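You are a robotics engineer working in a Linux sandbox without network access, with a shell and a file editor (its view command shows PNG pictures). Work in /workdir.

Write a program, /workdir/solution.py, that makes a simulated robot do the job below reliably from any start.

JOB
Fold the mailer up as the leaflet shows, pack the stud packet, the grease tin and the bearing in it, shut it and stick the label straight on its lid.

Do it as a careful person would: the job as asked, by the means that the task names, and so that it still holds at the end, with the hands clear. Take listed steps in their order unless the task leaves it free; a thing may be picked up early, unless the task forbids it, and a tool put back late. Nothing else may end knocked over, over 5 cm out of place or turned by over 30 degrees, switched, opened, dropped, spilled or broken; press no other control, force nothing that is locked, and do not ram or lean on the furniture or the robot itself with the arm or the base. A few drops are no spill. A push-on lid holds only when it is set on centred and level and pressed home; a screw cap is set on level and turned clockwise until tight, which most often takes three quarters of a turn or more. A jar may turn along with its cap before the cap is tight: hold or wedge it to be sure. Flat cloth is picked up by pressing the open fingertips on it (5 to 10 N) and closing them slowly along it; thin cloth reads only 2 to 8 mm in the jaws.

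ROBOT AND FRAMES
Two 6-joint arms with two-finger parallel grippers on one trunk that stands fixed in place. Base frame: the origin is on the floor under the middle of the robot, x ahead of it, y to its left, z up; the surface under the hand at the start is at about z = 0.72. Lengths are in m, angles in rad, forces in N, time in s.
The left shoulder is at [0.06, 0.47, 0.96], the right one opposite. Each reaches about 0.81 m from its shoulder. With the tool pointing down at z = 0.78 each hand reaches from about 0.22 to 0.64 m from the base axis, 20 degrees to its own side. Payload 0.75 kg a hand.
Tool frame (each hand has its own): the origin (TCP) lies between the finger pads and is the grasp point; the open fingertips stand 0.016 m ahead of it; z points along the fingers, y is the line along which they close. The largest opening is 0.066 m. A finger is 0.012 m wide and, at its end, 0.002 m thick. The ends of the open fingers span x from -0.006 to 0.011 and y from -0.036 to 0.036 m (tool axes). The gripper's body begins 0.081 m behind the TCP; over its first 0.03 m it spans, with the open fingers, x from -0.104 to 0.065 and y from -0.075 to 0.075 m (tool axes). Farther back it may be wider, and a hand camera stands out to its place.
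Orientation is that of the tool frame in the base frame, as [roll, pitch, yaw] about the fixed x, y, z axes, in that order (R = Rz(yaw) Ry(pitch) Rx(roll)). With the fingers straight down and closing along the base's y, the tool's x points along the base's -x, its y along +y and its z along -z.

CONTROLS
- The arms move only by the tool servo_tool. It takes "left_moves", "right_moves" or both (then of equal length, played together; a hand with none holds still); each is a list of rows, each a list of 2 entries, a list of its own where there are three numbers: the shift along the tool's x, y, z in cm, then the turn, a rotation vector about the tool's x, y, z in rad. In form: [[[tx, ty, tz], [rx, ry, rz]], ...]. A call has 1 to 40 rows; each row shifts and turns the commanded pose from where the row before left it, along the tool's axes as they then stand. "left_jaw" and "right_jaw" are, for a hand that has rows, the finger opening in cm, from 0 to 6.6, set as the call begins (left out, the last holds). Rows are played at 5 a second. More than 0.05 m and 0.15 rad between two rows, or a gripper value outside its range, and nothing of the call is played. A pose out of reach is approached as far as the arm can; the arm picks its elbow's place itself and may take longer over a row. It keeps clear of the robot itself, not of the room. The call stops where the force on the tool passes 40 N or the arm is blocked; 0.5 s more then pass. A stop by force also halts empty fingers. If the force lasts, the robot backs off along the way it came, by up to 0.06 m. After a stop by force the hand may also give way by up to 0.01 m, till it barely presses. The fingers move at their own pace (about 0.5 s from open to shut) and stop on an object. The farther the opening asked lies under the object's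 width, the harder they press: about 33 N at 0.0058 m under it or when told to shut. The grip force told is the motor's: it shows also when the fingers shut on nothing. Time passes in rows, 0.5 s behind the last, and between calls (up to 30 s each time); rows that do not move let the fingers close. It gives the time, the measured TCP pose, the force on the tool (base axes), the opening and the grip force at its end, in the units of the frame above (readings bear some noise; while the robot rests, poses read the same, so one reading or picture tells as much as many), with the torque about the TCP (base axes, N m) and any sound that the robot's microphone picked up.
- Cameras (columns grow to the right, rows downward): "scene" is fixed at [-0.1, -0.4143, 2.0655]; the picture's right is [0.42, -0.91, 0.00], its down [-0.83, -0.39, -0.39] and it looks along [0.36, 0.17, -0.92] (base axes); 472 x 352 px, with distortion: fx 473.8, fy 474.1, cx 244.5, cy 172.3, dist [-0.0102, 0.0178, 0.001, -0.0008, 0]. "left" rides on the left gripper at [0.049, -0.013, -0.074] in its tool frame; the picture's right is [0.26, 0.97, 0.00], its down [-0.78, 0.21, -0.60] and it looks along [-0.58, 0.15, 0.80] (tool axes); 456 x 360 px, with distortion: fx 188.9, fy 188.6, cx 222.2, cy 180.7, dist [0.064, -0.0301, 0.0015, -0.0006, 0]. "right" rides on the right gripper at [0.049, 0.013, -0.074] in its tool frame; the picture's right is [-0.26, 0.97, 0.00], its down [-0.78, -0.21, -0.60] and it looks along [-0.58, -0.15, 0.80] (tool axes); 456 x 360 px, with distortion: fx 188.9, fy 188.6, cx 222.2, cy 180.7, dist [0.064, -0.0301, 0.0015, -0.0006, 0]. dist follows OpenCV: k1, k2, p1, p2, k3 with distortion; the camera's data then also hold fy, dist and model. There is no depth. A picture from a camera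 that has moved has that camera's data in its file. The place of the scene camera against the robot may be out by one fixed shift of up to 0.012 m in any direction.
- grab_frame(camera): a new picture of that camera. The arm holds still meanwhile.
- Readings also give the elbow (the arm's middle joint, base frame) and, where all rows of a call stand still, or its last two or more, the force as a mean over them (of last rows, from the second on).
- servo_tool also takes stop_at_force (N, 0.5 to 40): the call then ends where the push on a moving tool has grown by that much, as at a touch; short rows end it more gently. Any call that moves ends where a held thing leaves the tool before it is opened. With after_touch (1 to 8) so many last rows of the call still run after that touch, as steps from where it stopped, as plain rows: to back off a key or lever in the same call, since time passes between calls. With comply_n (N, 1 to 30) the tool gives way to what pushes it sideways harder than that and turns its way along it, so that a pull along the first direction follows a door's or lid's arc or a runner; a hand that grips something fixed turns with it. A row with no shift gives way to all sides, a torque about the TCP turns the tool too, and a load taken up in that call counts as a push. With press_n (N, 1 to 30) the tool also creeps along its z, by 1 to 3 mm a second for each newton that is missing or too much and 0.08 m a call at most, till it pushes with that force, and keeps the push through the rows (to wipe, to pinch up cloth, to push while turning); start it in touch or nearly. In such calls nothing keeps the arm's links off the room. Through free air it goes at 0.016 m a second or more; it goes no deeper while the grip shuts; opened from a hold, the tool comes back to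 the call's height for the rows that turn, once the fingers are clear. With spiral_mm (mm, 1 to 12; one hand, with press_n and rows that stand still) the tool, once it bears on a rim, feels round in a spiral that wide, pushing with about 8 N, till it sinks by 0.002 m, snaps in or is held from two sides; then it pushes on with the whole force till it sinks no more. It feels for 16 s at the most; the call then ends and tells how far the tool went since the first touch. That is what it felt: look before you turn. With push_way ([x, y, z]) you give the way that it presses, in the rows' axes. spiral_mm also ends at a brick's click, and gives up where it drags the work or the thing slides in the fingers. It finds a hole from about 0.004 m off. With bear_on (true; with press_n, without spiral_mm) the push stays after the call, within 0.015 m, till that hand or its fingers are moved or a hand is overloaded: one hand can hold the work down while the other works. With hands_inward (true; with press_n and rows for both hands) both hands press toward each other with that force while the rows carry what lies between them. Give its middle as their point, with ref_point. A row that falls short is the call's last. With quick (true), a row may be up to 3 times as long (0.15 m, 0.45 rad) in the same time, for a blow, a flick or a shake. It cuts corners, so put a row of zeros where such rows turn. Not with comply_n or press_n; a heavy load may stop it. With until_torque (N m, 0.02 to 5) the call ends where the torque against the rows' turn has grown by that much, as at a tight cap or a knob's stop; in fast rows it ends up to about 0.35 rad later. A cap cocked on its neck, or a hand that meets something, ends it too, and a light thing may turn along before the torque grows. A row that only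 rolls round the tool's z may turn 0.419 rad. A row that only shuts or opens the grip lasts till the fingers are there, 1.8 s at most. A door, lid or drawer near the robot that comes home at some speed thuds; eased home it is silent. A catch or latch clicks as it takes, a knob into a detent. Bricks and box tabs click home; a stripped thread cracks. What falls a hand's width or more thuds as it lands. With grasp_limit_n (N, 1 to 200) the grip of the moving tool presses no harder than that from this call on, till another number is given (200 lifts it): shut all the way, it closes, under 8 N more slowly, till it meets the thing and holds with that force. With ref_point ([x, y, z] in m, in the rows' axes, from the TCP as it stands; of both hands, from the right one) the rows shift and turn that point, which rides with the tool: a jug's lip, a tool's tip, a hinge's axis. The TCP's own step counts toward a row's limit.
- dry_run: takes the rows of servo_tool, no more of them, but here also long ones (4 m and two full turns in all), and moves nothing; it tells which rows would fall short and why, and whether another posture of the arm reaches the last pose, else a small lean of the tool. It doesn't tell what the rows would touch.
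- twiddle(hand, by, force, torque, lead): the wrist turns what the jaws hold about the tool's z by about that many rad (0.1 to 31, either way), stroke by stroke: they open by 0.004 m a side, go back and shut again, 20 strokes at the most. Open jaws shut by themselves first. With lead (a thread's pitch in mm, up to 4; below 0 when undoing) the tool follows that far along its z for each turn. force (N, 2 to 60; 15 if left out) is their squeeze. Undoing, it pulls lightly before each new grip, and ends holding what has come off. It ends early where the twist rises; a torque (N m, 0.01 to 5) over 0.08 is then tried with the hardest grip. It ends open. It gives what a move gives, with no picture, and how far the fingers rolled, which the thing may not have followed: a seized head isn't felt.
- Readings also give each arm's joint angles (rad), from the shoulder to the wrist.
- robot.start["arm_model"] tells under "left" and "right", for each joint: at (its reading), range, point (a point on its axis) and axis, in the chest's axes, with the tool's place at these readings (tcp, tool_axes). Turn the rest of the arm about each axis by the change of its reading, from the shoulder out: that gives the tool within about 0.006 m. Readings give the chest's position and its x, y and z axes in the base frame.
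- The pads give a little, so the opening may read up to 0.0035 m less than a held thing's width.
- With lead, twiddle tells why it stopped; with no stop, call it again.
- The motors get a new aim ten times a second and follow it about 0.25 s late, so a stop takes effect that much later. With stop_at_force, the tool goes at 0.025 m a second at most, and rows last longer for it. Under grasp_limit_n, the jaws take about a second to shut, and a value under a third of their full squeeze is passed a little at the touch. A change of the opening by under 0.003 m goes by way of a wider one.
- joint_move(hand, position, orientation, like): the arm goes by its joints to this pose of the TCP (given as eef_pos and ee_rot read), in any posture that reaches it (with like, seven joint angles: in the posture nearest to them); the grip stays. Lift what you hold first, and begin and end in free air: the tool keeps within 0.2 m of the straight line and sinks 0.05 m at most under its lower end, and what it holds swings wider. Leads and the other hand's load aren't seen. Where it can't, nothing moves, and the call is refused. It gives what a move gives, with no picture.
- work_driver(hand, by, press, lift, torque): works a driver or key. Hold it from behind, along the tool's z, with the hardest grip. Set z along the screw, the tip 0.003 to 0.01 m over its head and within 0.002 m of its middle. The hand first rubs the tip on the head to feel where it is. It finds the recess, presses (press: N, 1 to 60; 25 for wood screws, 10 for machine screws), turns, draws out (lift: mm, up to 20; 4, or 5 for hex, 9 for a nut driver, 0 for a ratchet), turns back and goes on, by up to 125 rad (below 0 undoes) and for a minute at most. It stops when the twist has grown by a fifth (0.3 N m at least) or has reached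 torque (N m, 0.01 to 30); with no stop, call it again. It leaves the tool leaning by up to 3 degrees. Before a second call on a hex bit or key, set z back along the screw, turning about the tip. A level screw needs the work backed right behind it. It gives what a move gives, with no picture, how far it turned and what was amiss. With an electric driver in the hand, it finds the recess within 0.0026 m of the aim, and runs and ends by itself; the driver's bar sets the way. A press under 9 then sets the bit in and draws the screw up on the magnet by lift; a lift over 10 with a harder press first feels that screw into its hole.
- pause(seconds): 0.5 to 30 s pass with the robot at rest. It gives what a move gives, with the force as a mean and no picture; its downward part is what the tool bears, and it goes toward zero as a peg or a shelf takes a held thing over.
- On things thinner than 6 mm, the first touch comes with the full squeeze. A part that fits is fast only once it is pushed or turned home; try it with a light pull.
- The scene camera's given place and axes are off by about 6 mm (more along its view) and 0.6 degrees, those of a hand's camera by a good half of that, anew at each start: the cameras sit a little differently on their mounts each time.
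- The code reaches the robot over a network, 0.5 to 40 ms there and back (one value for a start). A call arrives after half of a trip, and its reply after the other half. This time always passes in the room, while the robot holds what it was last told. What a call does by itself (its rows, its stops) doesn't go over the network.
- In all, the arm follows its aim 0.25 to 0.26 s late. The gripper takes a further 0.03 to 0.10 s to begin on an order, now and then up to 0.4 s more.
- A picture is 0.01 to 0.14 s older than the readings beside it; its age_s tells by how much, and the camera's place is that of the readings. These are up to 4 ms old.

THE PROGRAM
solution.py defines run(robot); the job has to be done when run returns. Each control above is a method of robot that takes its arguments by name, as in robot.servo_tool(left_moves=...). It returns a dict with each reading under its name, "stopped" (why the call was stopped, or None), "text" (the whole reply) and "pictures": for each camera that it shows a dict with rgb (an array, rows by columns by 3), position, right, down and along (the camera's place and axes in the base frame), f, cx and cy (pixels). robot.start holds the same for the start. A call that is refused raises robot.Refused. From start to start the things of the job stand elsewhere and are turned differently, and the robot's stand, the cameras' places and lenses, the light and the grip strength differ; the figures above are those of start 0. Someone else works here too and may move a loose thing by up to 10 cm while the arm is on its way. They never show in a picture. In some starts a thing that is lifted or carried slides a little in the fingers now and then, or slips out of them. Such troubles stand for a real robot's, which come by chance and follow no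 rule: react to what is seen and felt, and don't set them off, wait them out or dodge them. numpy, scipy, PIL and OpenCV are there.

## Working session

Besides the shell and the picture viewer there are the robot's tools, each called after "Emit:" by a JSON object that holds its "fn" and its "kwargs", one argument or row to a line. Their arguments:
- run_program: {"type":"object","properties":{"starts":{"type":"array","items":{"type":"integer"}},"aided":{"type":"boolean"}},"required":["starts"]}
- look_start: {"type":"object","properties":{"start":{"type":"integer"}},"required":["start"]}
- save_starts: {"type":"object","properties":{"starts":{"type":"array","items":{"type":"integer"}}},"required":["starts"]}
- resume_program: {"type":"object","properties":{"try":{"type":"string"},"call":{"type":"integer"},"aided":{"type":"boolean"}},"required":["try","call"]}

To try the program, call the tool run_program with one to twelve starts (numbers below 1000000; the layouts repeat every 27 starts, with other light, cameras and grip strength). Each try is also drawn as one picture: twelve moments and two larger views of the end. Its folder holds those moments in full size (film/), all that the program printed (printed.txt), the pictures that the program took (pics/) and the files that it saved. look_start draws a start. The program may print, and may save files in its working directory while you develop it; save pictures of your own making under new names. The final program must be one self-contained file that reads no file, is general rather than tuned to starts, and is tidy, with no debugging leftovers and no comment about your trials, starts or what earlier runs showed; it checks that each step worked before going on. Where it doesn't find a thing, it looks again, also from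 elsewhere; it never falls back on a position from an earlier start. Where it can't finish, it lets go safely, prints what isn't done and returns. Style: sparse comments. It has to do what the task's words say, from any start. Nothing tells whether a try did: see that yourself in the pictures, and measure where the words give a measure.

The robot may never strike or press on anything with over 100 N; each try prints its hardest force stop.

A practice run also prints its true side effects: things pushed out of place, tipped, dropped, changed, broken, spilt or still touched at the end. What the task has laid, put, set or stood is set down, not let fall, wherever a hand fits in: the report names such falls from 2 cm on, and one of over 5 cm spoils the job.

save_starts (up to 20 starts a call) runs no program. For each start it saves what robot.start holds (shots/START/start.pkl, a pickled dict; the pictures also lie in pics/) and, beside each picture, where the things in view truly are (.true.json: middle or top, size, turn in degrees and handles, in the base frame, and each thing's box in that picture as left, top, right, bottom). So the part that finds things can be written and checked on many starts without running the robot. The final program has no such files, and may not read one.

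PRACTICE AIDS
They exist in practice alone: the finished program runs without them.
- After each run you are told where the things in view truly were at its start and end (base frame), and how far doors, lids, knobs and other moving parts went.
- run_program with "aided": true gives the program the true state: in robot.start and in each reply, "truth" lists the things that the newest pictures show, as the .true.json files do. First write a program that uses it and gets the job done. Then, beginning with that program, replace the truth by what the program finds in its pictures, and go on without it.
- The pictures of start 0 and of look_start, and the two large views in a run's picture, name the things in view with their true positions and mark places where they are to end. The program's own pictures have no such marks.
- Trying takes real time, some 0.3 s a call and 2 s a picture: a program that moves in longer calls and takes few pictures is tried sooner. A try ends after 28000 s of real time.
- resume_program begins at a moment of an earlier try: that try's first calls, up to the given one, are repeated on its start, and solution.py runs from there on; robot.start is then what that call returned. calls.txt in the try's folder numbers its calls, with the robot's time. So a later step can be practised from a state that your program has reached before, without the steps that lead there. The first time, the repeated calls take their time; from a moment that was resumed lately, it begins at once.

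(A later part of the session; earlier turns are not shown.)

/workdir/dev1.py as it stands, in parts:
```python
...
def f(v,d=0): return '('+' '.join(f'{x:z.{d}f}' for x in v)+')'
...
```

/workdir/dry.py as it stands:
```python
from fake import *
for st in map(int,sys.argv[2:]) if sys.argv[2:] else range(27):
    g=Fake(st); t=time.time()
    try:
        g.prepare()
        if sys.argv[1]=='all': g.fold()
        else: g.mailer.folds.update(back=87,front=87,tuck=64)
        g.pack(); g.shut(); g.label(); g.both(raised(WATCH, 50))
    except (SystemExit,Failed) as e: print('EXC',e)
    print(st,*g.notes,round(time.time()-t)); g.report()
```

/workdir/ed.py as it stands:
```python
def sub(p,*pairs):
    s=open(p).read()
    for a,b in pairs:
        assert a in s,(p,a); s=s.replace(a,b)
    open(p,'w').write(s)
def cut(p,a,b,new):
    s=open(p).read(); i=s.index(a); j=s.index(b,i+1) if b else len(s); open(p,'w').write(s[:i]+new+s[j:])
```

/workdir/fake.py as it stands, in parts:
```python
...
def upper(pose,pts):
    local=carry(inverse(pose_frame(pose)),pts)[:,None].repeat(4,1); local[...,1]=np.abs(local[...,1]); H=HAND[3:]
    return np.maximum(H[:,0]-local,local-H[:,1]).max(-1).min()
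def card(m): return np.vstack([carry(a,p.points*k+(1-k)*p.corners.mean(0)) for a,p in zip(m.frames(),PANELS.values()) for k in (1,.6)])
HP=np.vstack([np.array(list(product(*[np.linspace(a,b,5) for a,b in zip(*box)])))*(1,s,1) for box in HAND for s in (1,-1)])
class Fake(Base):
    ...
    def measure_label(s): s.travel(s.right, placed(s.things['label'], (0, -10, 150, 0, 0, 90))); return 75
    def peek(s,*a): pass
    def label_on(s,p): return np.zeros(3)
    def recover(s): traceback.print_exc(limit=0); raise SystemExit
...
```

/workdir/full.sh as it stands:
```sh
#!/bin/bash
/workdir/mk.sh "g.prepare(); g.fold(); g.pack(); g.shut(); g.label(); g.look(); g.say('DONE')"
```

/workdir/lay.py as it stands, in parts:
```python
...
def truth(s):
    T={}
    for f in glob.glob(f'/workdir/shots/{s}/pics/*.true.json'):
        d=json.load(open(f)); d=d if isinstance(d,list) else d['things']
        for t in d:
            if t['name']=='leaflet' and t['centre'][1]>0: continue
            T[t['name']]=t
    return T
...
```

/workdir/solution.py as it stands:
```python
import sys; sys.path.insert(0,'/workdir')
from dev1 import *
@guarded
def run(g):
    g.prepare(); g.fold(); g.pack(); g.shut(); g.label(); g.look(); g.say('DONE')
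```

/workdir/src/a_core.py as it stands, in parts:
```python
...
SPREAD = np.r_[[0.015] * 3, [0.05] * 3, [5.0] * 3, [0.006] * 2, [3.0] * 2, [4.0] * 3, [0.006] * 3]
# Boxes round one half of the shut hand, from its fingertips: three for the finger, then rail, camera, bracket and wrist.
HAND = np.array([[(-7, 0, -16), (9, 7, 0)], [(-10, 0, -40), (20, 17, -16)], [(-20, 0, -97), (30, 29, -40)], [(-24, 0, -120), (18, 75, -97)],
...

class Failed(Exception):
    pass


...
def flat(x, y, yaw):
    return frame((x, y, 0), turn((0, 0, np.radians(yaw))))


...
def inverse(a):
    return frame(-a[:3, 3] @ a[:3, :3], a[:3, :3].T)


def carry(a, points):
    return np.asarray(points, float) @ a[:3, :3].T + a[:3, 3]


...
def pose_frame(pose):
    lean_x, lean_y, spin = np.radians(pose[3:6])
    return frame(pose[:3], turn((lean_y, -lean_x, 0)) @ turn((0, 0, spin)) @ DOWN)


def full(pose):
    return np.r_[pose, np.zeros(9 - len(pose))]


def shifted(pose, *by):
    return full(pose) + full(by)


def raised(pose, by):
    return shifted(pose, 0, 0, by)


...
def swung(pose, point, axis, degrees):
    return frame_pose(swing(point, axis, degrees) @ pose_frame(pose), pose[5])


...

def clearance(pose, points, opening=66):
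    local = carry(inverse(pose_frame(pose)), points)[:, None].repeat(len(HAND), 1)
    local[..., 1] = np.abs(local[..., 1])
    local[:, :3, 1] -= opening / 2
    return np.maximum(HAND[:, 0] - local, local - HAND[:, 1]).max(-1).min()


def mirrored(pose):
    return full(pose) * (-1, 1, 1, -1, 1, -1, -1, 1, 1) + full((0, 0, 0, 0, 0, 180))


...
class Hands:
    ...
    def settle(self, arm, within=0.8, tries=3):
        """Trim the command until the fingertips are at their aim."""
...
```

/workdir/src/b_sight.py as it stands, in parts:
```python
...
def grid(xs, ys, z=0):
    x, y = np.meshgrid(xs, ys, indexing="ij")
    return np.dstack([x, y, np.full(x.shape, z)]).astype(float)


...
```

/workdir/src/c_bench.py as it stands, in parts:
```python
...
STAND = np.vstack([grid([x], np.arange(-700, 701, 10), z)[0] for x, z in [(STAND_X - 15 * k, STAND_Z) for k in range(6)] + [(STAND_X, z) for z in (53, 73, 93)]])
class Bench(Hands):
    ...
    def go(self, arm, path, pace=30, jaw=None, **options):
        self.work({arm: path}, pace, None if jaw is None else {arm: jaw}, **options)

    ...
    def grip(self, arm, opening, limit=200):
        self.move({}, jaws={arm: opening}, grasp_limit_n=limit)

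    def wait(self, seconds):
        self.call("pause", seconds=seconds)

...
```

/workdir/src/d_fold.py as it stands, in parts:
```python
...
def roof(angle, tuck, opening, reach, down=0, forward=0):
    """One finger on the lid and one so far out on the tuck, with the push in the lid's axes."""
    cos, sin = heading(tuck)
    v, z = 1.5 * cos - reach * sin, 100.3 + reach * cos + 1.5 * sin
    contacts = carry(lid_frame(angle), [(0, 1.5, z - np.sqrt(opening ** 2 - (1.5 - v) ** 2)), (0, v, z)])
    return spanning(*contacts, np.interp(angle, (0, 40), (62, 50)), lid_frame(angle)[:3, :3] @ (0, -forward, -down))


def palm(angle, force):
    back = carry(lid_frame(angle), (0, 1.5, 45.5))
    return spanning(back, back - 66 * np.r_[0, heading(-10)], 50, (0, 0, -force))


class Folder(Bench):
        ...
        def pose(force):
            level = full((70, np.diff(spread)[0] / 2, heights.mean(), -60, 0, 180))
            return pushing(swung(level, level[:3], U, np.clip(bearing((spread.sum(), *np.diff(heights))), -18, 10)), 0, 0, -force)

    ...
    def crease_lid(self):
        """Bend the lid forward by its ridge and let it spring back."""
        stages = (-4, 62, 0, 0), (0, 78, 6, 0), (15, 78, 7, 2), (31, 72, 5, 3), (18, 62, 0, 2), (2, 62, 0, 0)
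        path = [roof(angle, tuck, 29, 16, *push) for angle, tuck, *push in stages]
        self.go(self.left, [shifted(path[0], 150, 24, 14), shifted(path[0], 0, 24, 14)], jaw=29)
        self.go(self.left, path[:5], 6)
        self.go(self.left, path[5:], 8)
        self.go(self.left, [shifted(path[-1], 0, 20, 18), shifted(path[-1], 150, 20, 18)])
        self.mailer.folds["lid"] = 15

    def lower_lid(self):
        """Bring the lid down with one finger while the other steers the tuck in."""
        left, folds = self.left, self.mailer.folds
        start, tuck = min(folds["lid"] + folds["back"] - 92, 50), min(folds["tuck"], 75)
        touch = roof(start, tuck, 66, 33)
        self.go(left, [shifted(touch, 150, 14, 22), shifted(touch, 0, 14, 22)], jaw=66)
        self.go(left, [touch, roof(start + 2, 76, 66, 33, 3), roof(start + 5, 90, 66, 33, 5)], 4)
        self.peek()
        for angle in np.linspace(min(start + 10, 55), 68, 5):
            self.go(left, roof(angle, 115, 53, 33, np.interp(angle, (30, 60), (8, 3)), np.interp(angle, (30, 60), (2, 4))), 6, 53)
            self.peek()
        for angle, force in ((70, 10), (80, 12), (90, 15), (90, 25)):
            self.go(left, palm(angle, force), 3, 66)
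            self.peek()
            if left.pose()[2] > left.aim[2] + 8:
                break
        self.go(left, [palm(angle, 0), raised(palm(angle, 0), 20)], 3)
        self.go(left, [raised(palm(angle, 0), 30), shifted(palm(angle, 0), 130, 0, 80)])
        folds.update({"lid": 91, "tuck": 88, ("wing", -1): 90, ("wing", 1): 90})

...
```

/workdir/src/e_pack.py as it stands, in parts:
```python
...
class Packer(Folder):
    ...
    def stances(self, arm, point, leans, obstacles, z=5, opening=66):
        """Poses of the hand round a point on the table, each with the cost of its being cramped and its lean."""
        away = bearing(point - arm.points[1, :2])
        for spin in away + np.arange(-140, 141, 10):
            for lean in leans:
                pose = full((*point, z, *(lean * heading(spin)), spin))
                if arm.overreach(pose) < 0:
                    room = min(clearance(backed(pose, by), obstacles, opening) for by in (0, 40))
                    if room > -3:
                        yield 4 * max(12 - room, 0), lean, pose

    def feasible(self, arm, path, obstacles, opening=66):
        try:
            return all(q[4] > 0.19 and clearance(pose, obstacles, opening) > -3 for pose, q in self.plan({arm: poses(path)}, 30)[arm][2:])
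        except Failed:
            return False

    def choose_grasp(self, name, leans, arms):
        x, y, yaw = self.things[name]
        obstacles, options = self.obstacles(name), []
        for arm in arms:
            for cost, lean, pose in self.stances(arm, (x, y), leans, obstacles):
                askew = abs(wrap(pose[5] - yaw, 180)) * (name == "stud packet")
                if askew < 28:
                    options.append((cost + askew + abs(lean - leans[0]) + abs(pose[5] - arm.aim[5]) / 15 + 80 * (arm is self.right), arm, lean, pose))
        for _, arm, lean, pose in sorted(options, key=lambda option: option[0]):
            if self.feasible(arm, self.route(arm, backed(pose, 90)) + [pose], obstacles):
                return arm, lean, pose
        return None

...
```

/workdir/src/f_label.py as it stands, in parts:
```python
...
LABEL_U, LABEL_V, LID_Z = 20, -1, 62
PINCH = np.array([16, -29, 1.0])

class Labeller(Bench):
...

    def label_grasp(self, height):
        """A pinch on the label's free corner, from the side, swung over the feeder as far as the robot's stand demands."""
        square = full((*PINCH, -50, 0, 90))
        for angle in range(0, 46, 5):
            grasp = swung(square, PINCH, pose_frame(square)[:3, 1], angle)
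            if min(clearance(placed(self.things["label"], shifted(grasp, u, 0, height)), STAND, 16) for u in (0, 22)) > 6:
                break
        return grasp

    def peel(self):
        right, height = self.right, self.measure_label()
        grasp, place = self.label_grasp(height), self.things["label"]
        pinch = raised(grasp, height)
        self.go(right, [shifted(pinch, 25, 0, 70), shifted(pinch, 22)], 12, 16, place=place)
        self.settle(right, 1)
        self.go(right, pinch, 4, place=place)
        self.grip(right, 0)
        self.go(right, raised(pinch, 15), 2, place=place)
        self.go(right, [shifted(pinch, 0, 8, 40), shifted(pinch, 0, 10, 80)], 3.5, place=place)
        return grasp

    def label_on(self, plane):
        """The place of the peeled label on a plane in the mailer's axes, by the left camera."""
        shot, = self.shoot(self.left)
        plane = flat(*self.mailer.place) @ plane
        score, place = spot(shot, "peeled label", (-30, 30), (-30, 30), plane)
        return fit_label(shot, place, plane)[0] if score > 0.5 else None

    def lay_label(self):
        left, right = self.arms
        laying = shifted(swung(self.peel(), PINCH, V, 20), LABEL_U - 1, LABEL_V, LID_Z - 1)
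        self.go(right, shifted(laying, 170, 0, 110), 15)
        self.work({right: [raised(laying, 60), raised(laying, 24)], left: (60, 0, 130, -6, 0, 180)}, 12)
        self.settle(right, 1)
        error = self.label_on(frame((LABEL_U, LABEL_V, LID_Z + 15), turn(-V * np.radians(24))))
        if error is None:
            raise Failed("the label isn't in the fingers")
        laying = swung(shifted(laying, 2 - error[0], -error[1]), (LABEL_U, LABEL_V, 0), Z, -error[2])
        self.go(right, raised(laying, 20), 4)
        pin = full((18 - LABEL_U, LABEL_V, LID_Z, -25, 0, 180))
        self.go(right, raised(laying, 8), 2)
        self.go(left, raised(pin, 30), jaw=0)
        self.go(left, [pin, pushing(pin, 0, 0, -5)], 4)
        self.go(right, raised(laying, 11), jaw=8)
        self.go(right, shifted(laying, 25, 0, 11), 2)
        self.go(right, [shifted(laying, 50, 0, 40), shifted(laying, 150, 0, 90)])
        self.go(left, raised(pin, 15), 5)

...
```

View /workdir/v/a.png

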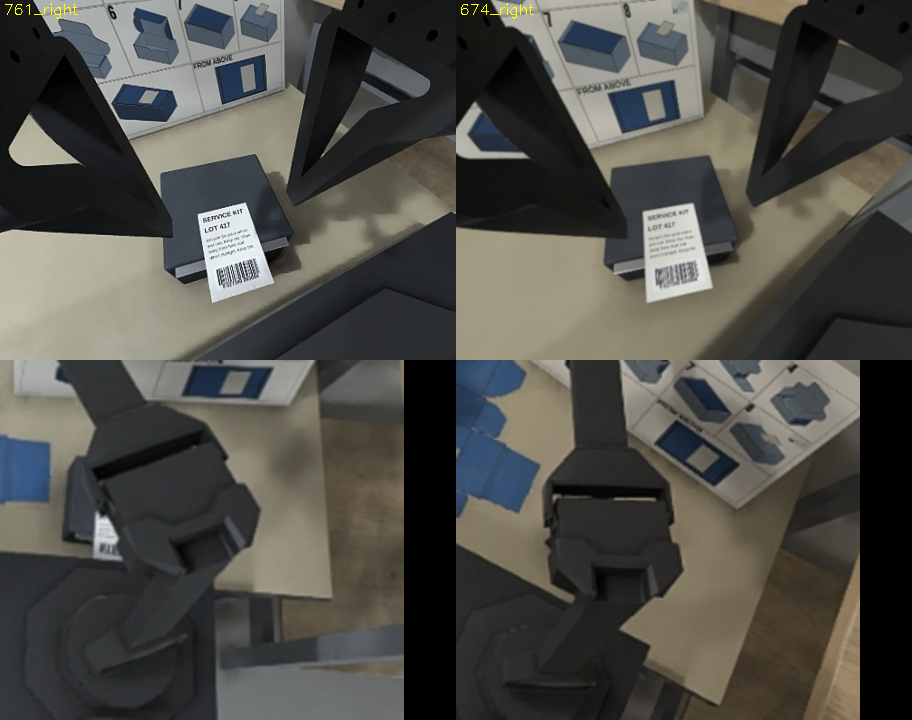

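```bash
cd /workdir && python3 - <<'E'
from ed import *
A='src/a_core.py'
cut(A,"# Boxes round one half","\n\nclass Failed",'''# Boxes round one half of the hand, from its fingertips: rail, camera, bracket and wrist.
HAND = np.array([[(-24, 0, -120), (18, 75, -97)], [(0, 0, -110), (63, 23, -84)], [(-110, 0, -146), (0, 22, -94)], [(-30, 0, -240), (30, 35, -120)]])
''')
cut(A,"def clearance","def mirrored",'''def clearance(pose, points, opening=66):
    """How far the hand with its tapering fingers stays from these points."""
    x, y, z = carry(inverse(pose_frame(pose)), points).T
    local, out = np.c_[x, abs(y), z][:, None], abs(y) - opening / 2
    fingers = np.max([0.14 * z - 5 - x, x - np.minimum(5.5 - 0.4 * z, 33), -out, out - np.minimum(2 - 0.44 * z, 28), z, -97 - z], 0)
    return min(fingers.min(), np.maximum(HAND[:, 0] - local, local - HAND[:, 1]).max(-1).min())


''')
sub('src/e_pack.py',("room > -3","room > 0"),("opening) > -3","opening) > 0"))
sub('fake.py',("H=HAND[3:]","H=HAND"),("for box in HAND for s","for box in [*HAND,np.array([(-12,0,-97),(25,20,-40)]),np.array([(-5,0,-40),(8,5,0)])] for s"))
L='src/f_label.py'
cut(L,"    def label_grasp","    def label_on",'''    def label_grasp(self, height):
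        """A pinch from the side on the label's free corner that fits between the feeder and the robot's stand, and its lean."""
        stand = carry(inverse(flat(*self.things["label"])), STAND) - height * Z
        points, options = np.r_[FEEDER, stand[np.abs(stand).max(1) < 200]], []
        for lean, angle, v in product((50, 45, 40, 35), range(0, 25, 4), (-28, -30, -32)):
            square = full((16, v, 1, -lean, 0, 90))
            grasp = swung(square, square[:3], pose_frame(square)[:3, 1], angle)
            room = min(clearance(shifted(grasp, u), points, LABEL_JAW) for u in (0, 18))
            options.append((min(room, 6) + lean / 15 - angle / 30, lean, grasp))
        return max(options, key=lambda option: option[0])[1:]

    def peel(self):
        """Take the label off the feeder. Tells the hand's pose against the label when that slopes by 20 degrees."""
        right, height = self.right, self.measure_label()
        (lean, grasp), place = self.label_grasp(height), self.things["label"]
        pinch = raised(grasp, height)
        self.go(right, [shifted(pinch, 20, 5, 70), shifted(pinch, 18, 0, 16)], 12, LABEL_JAW, place=place)
        self.settle(right, 1.5)
        self.go(right, shifted(pinch, 18), 4, place=place)
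        self.settle(right, 1)
        self.go(right, pinch, 4, place=place)
        self.grip(right, 0)
        self.go(right, swung(raised(pinch, 15), raised(pinch, 15)[:3], V, 50 - lean), 2, place=place)
        pinch = swung(pinch, pinch[:3], V, 50 - lean)
        self.go(right, [shifted(pinch, 0, 8, 40), shifted(pinch, 0, 10, 80)], 3.5, place=place)
        return swung(grasp, grasp[:3], V, 70 - lean)

''')
sub(L,("PINCH = np.array([16, -29, 1.0])","LABEL_JAW = 18\nFEEDER = np.vstack([grid(range(0, 61, 2), range(-14, 10, 2), z).reshape(-1, 3) for z in (0, -4, -8)])"),
("shifted(swung(self.peel(), PINCH, V, 20), LABEL_U","shifted(self.peel(), LABEL_U"))
F='src/d_fold.py'
sub(F,("(15, 78, 7, 2), (31, 72, 5, 3), (18, 62, 0, 2), (2, 62, 0, 0)","(15, 78, 7, 2), (30, 72, 5, 3), (41, 68, 3, 4), (28, 62, 0, 2), (8, 62, 0, 0)"))
cut(F,"        self.go(left, [touch, roof(start + 2","        for angle, force in ((70",'''        self.go(left, [touch, roof(start + 2, 76, 66, 33, 2), roof(start + 5, 90, 66, 33, 4)], 4)
        self.peek()
        for angle in np.linspace(min(start + 10, 55), 68, 5):
            self.go(left, roof(angle, 114, 53, 33, 4, np.interp(angle, (25, 45), (2, 5))), 6, 54)
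            self.settle(left, 3, 2)
            self.peek()
''')
sub(F,('''                break
        self.go(left, [palm(angle, 0)''','''                break
        else:
            self.wait(15)
        self.go(left, [palm(angle, 0)'''))
sub('fake.py',("    def label_on(s,p)","    def label_grasp(s,h):\n        l,p=super().label_grasp(h); st=carry(inverse(flat(*s.things['label'])),STAND)-h*Z; s.notes.append('L'+f((l,p[1],p[4],*[min(clearance(shifted(p,u),P,LABEL_JAW) for u in (0,18)) for P in (st,FEEDER)]))); return l,p\n    def label_on(s,p)"))
E
(timeout 550 python3 dry.py no $(seq 0 13) > /tmp/d1 2>&1 & timeout 550 python3 dry.py no $(seq 14 26) > /tmp/d2 2>&1; wait); cat /tmp/d1 /tmp/d2 | grep -v "^time\|put_in'\|put_in/bear\|lower_lid" | cut -c1-170
```

```text
0 grl(38 -20) >(250 57) bel(0 61) >(380 -140) stl(0 -118) >(315 -137) grl(-15 -123) bel(-15 -120) stl(-15 -137) L(50 -30 0 23 6) 9
('shut/crease_lid', 'left') (103 23 84 50 83 -7 57 -4 94)
1 grl(0 -35) >(380 -140) bel(12 -72) >(315 -57) stl(0 28) >(250 -153) grl(-15 -130) bel(-15 123) stl(-8 -153) L(35 -28 -25 -7 1) 11
('shut/crease_lid', 'left') (103 23 84 50 83 -7 57 -4 94)
('label/lay_label/peel', 'right') (-7 225 523 53 114 -13 149 239 445)
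2 grl(0 3) >(380 -140) bel(0 -143) >(315 -137) stl(0 48) >(250 -153) grl(-15 -130) bel(-15 123) stl(-8 -153) L(50 -30 0 134 6) 10
('shut/crease_lid', 'left') (103 23 84 50 83 -7 57 -4 94)
3 grl(12 2) >(315 53) bel(0 54) >(380 -140) stl(12 -114) >(250 57) grl(-8 -127) bel(-8 -150) stl(-15 -123) L(35 -32 -25 3 3) 9
('shut/crease_lid', 'left') (103 23 84 50 83 -7 57 -4 94)
('label/lay_label/peel', 'right') (3 234 605 57 116 -12 137 267 475)
4 stl(0 9) >(380 -140) grl(0 -143) >(250 -153) bel(0 -107) >(315 -147) grl(-8 -143) bel(-15 -127) stl(-15 -140) L(50 -30 0 23 6) 8
('shut/crease_lid', 'left') (103 23 84 50 83 -7 57 -4 94)
5 grl(0 -5) >(380 -140) bel(0 -135) >(315 -137) stl(45 -22) >(250 57) grl(-15 -130) bel(-8 -127) stl(-15 -123) L(50 -30 0 76 6) 8
('shut/crease_lid', 'left') (103 23 84 50 83 -7 57 -4 94)
6 grl(0 3) >(380 -140) stl(0 -164) >(315 -157) bel(0 -156) >(250 -153) grl(-15 -120) bel(-15 -123) stl(-8 -157) L(50 -30 0 12 6) 8
('shut/crease_lid', 'left') (103 23 84 50 83 -7 57 -4 94)
7 bel(0 -141) >(380 -140) stl(0 -50) >(315 -137) grl(0 -135) >(250 -133) grl(-15 -123) bel(-15 -120) stl(-15 -137) L(50 -30 0 46 6) 7
('shut/crease_lid', 'left') (104 23 70 52 76 -6 66 -4 94)
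8 grl(0 0) >(380 -140) stl(-15 -168) >(315 -137) bel(-15 -11) >(250 -123) grl(-15 -120) bel(-15 -123) stl(-15 -137) L(50 -30 0 87 6) 8
('shut/crease_lid', 'left') (103 23 84 50 83 -7 57 -4 94)
9 bel(12 -3) >(380 -60) grl(0 -60) >(315 -137) stl(0 -101) >(250 -153) grl(-15 123) bel(-8 -150) stl(-8 -153) L(50 -30 0 66 6) 10
('shut/crease_lid', 'left') (103 23 84 50 83 -7 57 -4 94)
10 stl(0 -50) >(380 -140) bel(0 -142) >(250 -153) grl(0 -149) >(315 -147) grl(-15 -127) bel(-8 -143) stl(-15 -140) L(50 -30 0 59 6) 10
('shut/crease_lid', 'left') (103 23 84 50 83 -7 57 -4 94)
11 bel(0 3) >(380 -140) stl(0 -13) >(315 -137) grl(-15 -44) >(250 -123) grl(-15 -123) bel(-15 -120) stl(-15 -137) L(45 -30 0 6 7) 10
('shut/crease_lid', 'left') (103 23 84 50 83 -7 57 -4 94)
12 stl(0 67) >(380 -140) bel(0 -135) >(250 -153) grl(0 -150) >(315 -147) grl(-15 -127) bel(-8 -143) stl(-15 -140) L(50 -30 0 91 6) 9
('shut/crease_lid', 'left') (103 23 84 50 83 -7 57 -4 94)
13 bel(0 -4) >(380 -140) grl(0 -142) >(315 -137) stl(0 65) >(250 -153) grl(-15 123) bel(-8 -150) stl(-8 -153) L(50 -30 0 130 6) 10
('shut/crease_lid', 'left') (104 23 84 50 81 -7 59 -4 94)
14 grl(0 2) >(380 -140) bel(0 -140) >(315 -137) stl(0 -34) >(250 -153) grl(-15 -130) bel(-15 123) stl(-8 -153) L(35 -32 -21 5 4) 10
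('shut/crease_lid', 'left') (103 23 84 50 83 -7 57 -4 94)
15 grl(0 3) >(380 -140) bel(0 -138) >(315 -137) stl(0 -106) >(250 -153) grl(-15 -130) bel(-15 123) stl(-8 -153) L(50 -30 0 27 6) 10
('shut/crease_lid', 'left') (103 23 84 50 83 -7 57 -4 94)
16 grl(0 1) >(380 -140) stl(0 -122) >(315 -137) bel(30 -63) >(250 57) grl(-15 -120) bel(-15 -123) stl(-15 -137) L(50 -30 0 91 6) 9
('shut/crease_lid', 'left') (103 23 84 50 83 -7 57 -4 94)
17 bel(0 0) >(380 -140) stl(0 -159) >(315 -157) grl(22 -157) >(250 57) grl(-15 -123) bel(-15 -120) stl(-8 -157) L(50 -30 0 9 6) 8
('shut/crease_lid', 'left') (103 23 84 50 83 -7 57 -4 94)
18 grl(0 66) >(380 130) stl(12 7) >(315 53) bel(-15 37) >(250 -123) grl(-15 -120) bel(-15 -123) stl(-15 -127) L(35 -32 -25 5 3) 8
('shut/crease_lid', 'left') (103 23 84 50 83 -7 57 -4 94)
19 grl(0 43) >(380 -140) bel(0 -135) >(315 -137) stl(0 -116) >(250 -153) grl(-15 -130) bel(-15 123) stl(-8 -153) L(50 -30 0 38 6) 8
('shut/crease_lid', 'left') (103 23 84 50 83 -7 57 -4 94)
20 stl(0 -36) >(380 -140) bel(0 -144) >(250 -153) grl(30 -154) >(315 63) grl(-15 -127) bel(-8 -143) stl(-15 -140) L(50 -30 0 62 6) 7
('shut/crease_lid', 'left') (103 23 84 50 83 -7 57 -4 94)
21 grl(0 1) >(380 -140) bel(0 -94) >(315 -137) stl(0 -92) >(250 -153) grl(-15 -130) bel(-15 123) stl(-8 -153) L(50 -30 0 22 6) 7
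('shut/crease_lid', 'left') (103 23 84 50 83 -7 57 -4 94)
22 grl(-15 -141) >(380 -140) stl(0 -32) >(315 -137) bel(0 -37) >(250 -133) grl(-15 -120) bel(-15 -123) stl(-15 -137) L(50 -30 0 21 6) 8
('shut/crease_lid', 'left') (103 23 84 50 83 -7 57 -4 94)
23 grl(0 1) >(380 -140) bel(0 -135) >(315 -137) stl(0 15) >(250 -153) grl(-15 -130) bel(-15 123) stl(-8 -153) L(50 -30 0 17 6) 9
('shut/crease_lid', 'left') (103 23 84 50 83 -7 57 -4 94)
24 bel(22 2) >(250 57) grl(0 57) >(380 -140) stl(22 -151) >(315 53) grl(-15 -120) bel(-15 -123) stl(-15 -127) L(35 -32 -25 4 3) 9
('shut/crease_lid', 'left') (103 23 84 50 83 -7 57 -4 94)
25 bel(0 -2) >(380 -140) grl(30 -62) >(315 43) stl(0 -72) >(250 -153) grl(-15 123) bel(-8 -150) stl(-8 -153) L(50 -30 0 115 6) 9
('shut/crease_lid', 'left') (103 23 84 50 83 -7 57 -4 94)
26 stl(12 -91) >(315 53) bel(0 54) >(380 130) grl(0 96) >(250 -133) grl(-15 -123) bel(-15 -120) stl(-15 -127) L(40 -32 -9 8 6) 8
('shut/crease_lid', 'left') (103 23 84 50 83 -7 57 -4 94)
```

```bash
cd /workdir && python3 - <<'E'
from ed import *
L='src/f_label.py'
sub(L,("for u in (0, 18))","for u in (0, 10))"),("shifted(pinch, 20, 5, 70), shifted(pinch, 18, 0, 16)","shifted(pinch, 10, 5, 70), shifted(pinch, 10, 0, 16)"),("shifted(pinch, 18), 4","shifted(pinch, 10), 4"),("self.go(right, pinch, 4,","self.go(right, pinch, 3,"))
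sub('fake.py',("for u in (0,18)","for u in (0,10)"))
sub('src/e_pack.py',("abs(pose[5] - arm.aim[5]) / 15 + 80","((pose[5] - arm.aim[5]) / 35) ** 2 + 80"))
E
(timeout 550 python3 dry.py no 1 3 9 14 > /tmp/d1 2>&1 & timeout 550 python3 dry.py all 24 18  > /tmp/d2 2>&1; wait); cat /tmp/d1 /tmp/d2 | grep -v "^time\|put_in'\|put_in/bear\|_lid\|_wing\|click" | cut -c1-170; ./full.sh
```

```text
1 grl(0 -35) >(380 -140) bel(12 -72) >(315 -57) stl(0 28) >(250 -153) grl(-15 -130) bel(-8 -127) stl(-8 -153) L(35 -28 -25 -2 1) 9
('label/lay_label/peel', 'right') (-4 225 520 53 114 -13 148 238 445)
3 grl(12 2) >(315 53) bel(0 54) >(380 -140) stl(12 -114) >(250 57) grl(-8 -127) bel(-8 -150) stl(-15 -123) L(35 -32 -25 6 3) 9
9 bel(12 -3) >(380 -60) grl(0 -60) >(315 -137) stl(0 -101) >(250 -153) grl(-8 -127) bel(-8 -150) stl(-8 -153) L(50 -30 0 66 6) 9
14 grl(0 2) >(380 -140) bel(0 -140) >(315 -137) stl(0 -34) >(250 -153) grl(-15 -130) bel(-8 -127) stl(-8 -153) L(35 -32 -21 7 4) 9
24 bel(22 2) >(250 57) grl(0 57) >(380 -140) stl(22 -151) >(315 53) grl(-15 -120) bel(-15 -123) stl(-15 -127) L(35 -32 -25 5 3) 16
18 grl(0 66) >(380 130) stl(12 7) >(315 53) bel(-15 37) >(250 -123) grl(-15 -120) bel(-15 -123) stl(-15 -127) L(35 -32 -25 7 3) 15
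```

```bash
cd /workdir && cat > t_l.py <<'E'
from fake import *
for st in (1,24):
  place=lay.xy(lay.truth(st)['label'])
  stand = carry(inverse(flat(*place)), STAND) - 75 * Z; stand=stand[np.abs(stand).max(1) < 200]
  for lean in (40,35,30,25):
    R=[]
    for angle,v,yaw,u0 in product(range(0,33,4),(-26,-28,-30,-32),(-20,-10,0,10,20),(16,)):
        sq=swung(full((u0,v,1,-lean,0,90)),np.array([u0,v,1.]),Z,yaw); g=swung(sq,sq[:3],pose_frame(sq)[:3,1],angle)
        c=[min(clearance(shifted(g,u),P,18) for u in (0,10)) for P in (stand,FEEDER)]; R.append((round(min(c),1),angle,v,yaw,u0))
    print(st,lean,max(R),max(r for r in R if r[3]==0))
E
python3 t_l.py | sed 's/np.float64//g'
```

```text
1 40 ((0.1), 16, -32, 20, 16) ((-0.7), 32, -32, 0, 16)
1 35 ((0.9), 16, -32, 20, 16) ((-0.1), 32, -32, 0, 16)
1 30 ((2.6), 12, -32, 20, 16) ((1.9), 32, -32, 0, 16)
1 25 ((4.3), 20, -32, 10, 16) ((4.2), 28, -32, 0, 16)
24 40 ((1.5), 16, -32, 10, 16) ((1.4), 20, -30, 0, 16)
24 35 ((2.9), 24, -32, 0, 16) ((2.9), 24, -32, 0, 16)
24 30 ((3.9), 24, -32, 0, 16) ((3.9), 24, -32, 0, 16)
24 25 ((5.3), 24, -32, 0, 16) ((5.3), 24, -32, 0, 16)
```

```bash
cd /workdir && python3 - <<'E'
from ed import *
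sub('src/f_label.py',("(50, 45, 40, 35), range(0, 25, 4)","(50, 45, 40, 35, 30), range(0, 30, 4)"),("min(room, 6) + lean / 15 - angle / 30","min(room, 6) + min(room, 2) + lean / 4.5 - angle / 15"))
E
timeout 550 python3 dry.py no 1 24 26 11 2>&1 | grep -o "^[0-9]* \|L(.*\|FAIL.*\|EXC.*" | tr '\n' ' '
```

```text
1  L(30 -30 -29 2 2) 10 24  L(35 -32 -25 5 3) 9 26  L(45 -30 -4 5 5) 8 11  L(45 -32 -4 8 7) 9 
```

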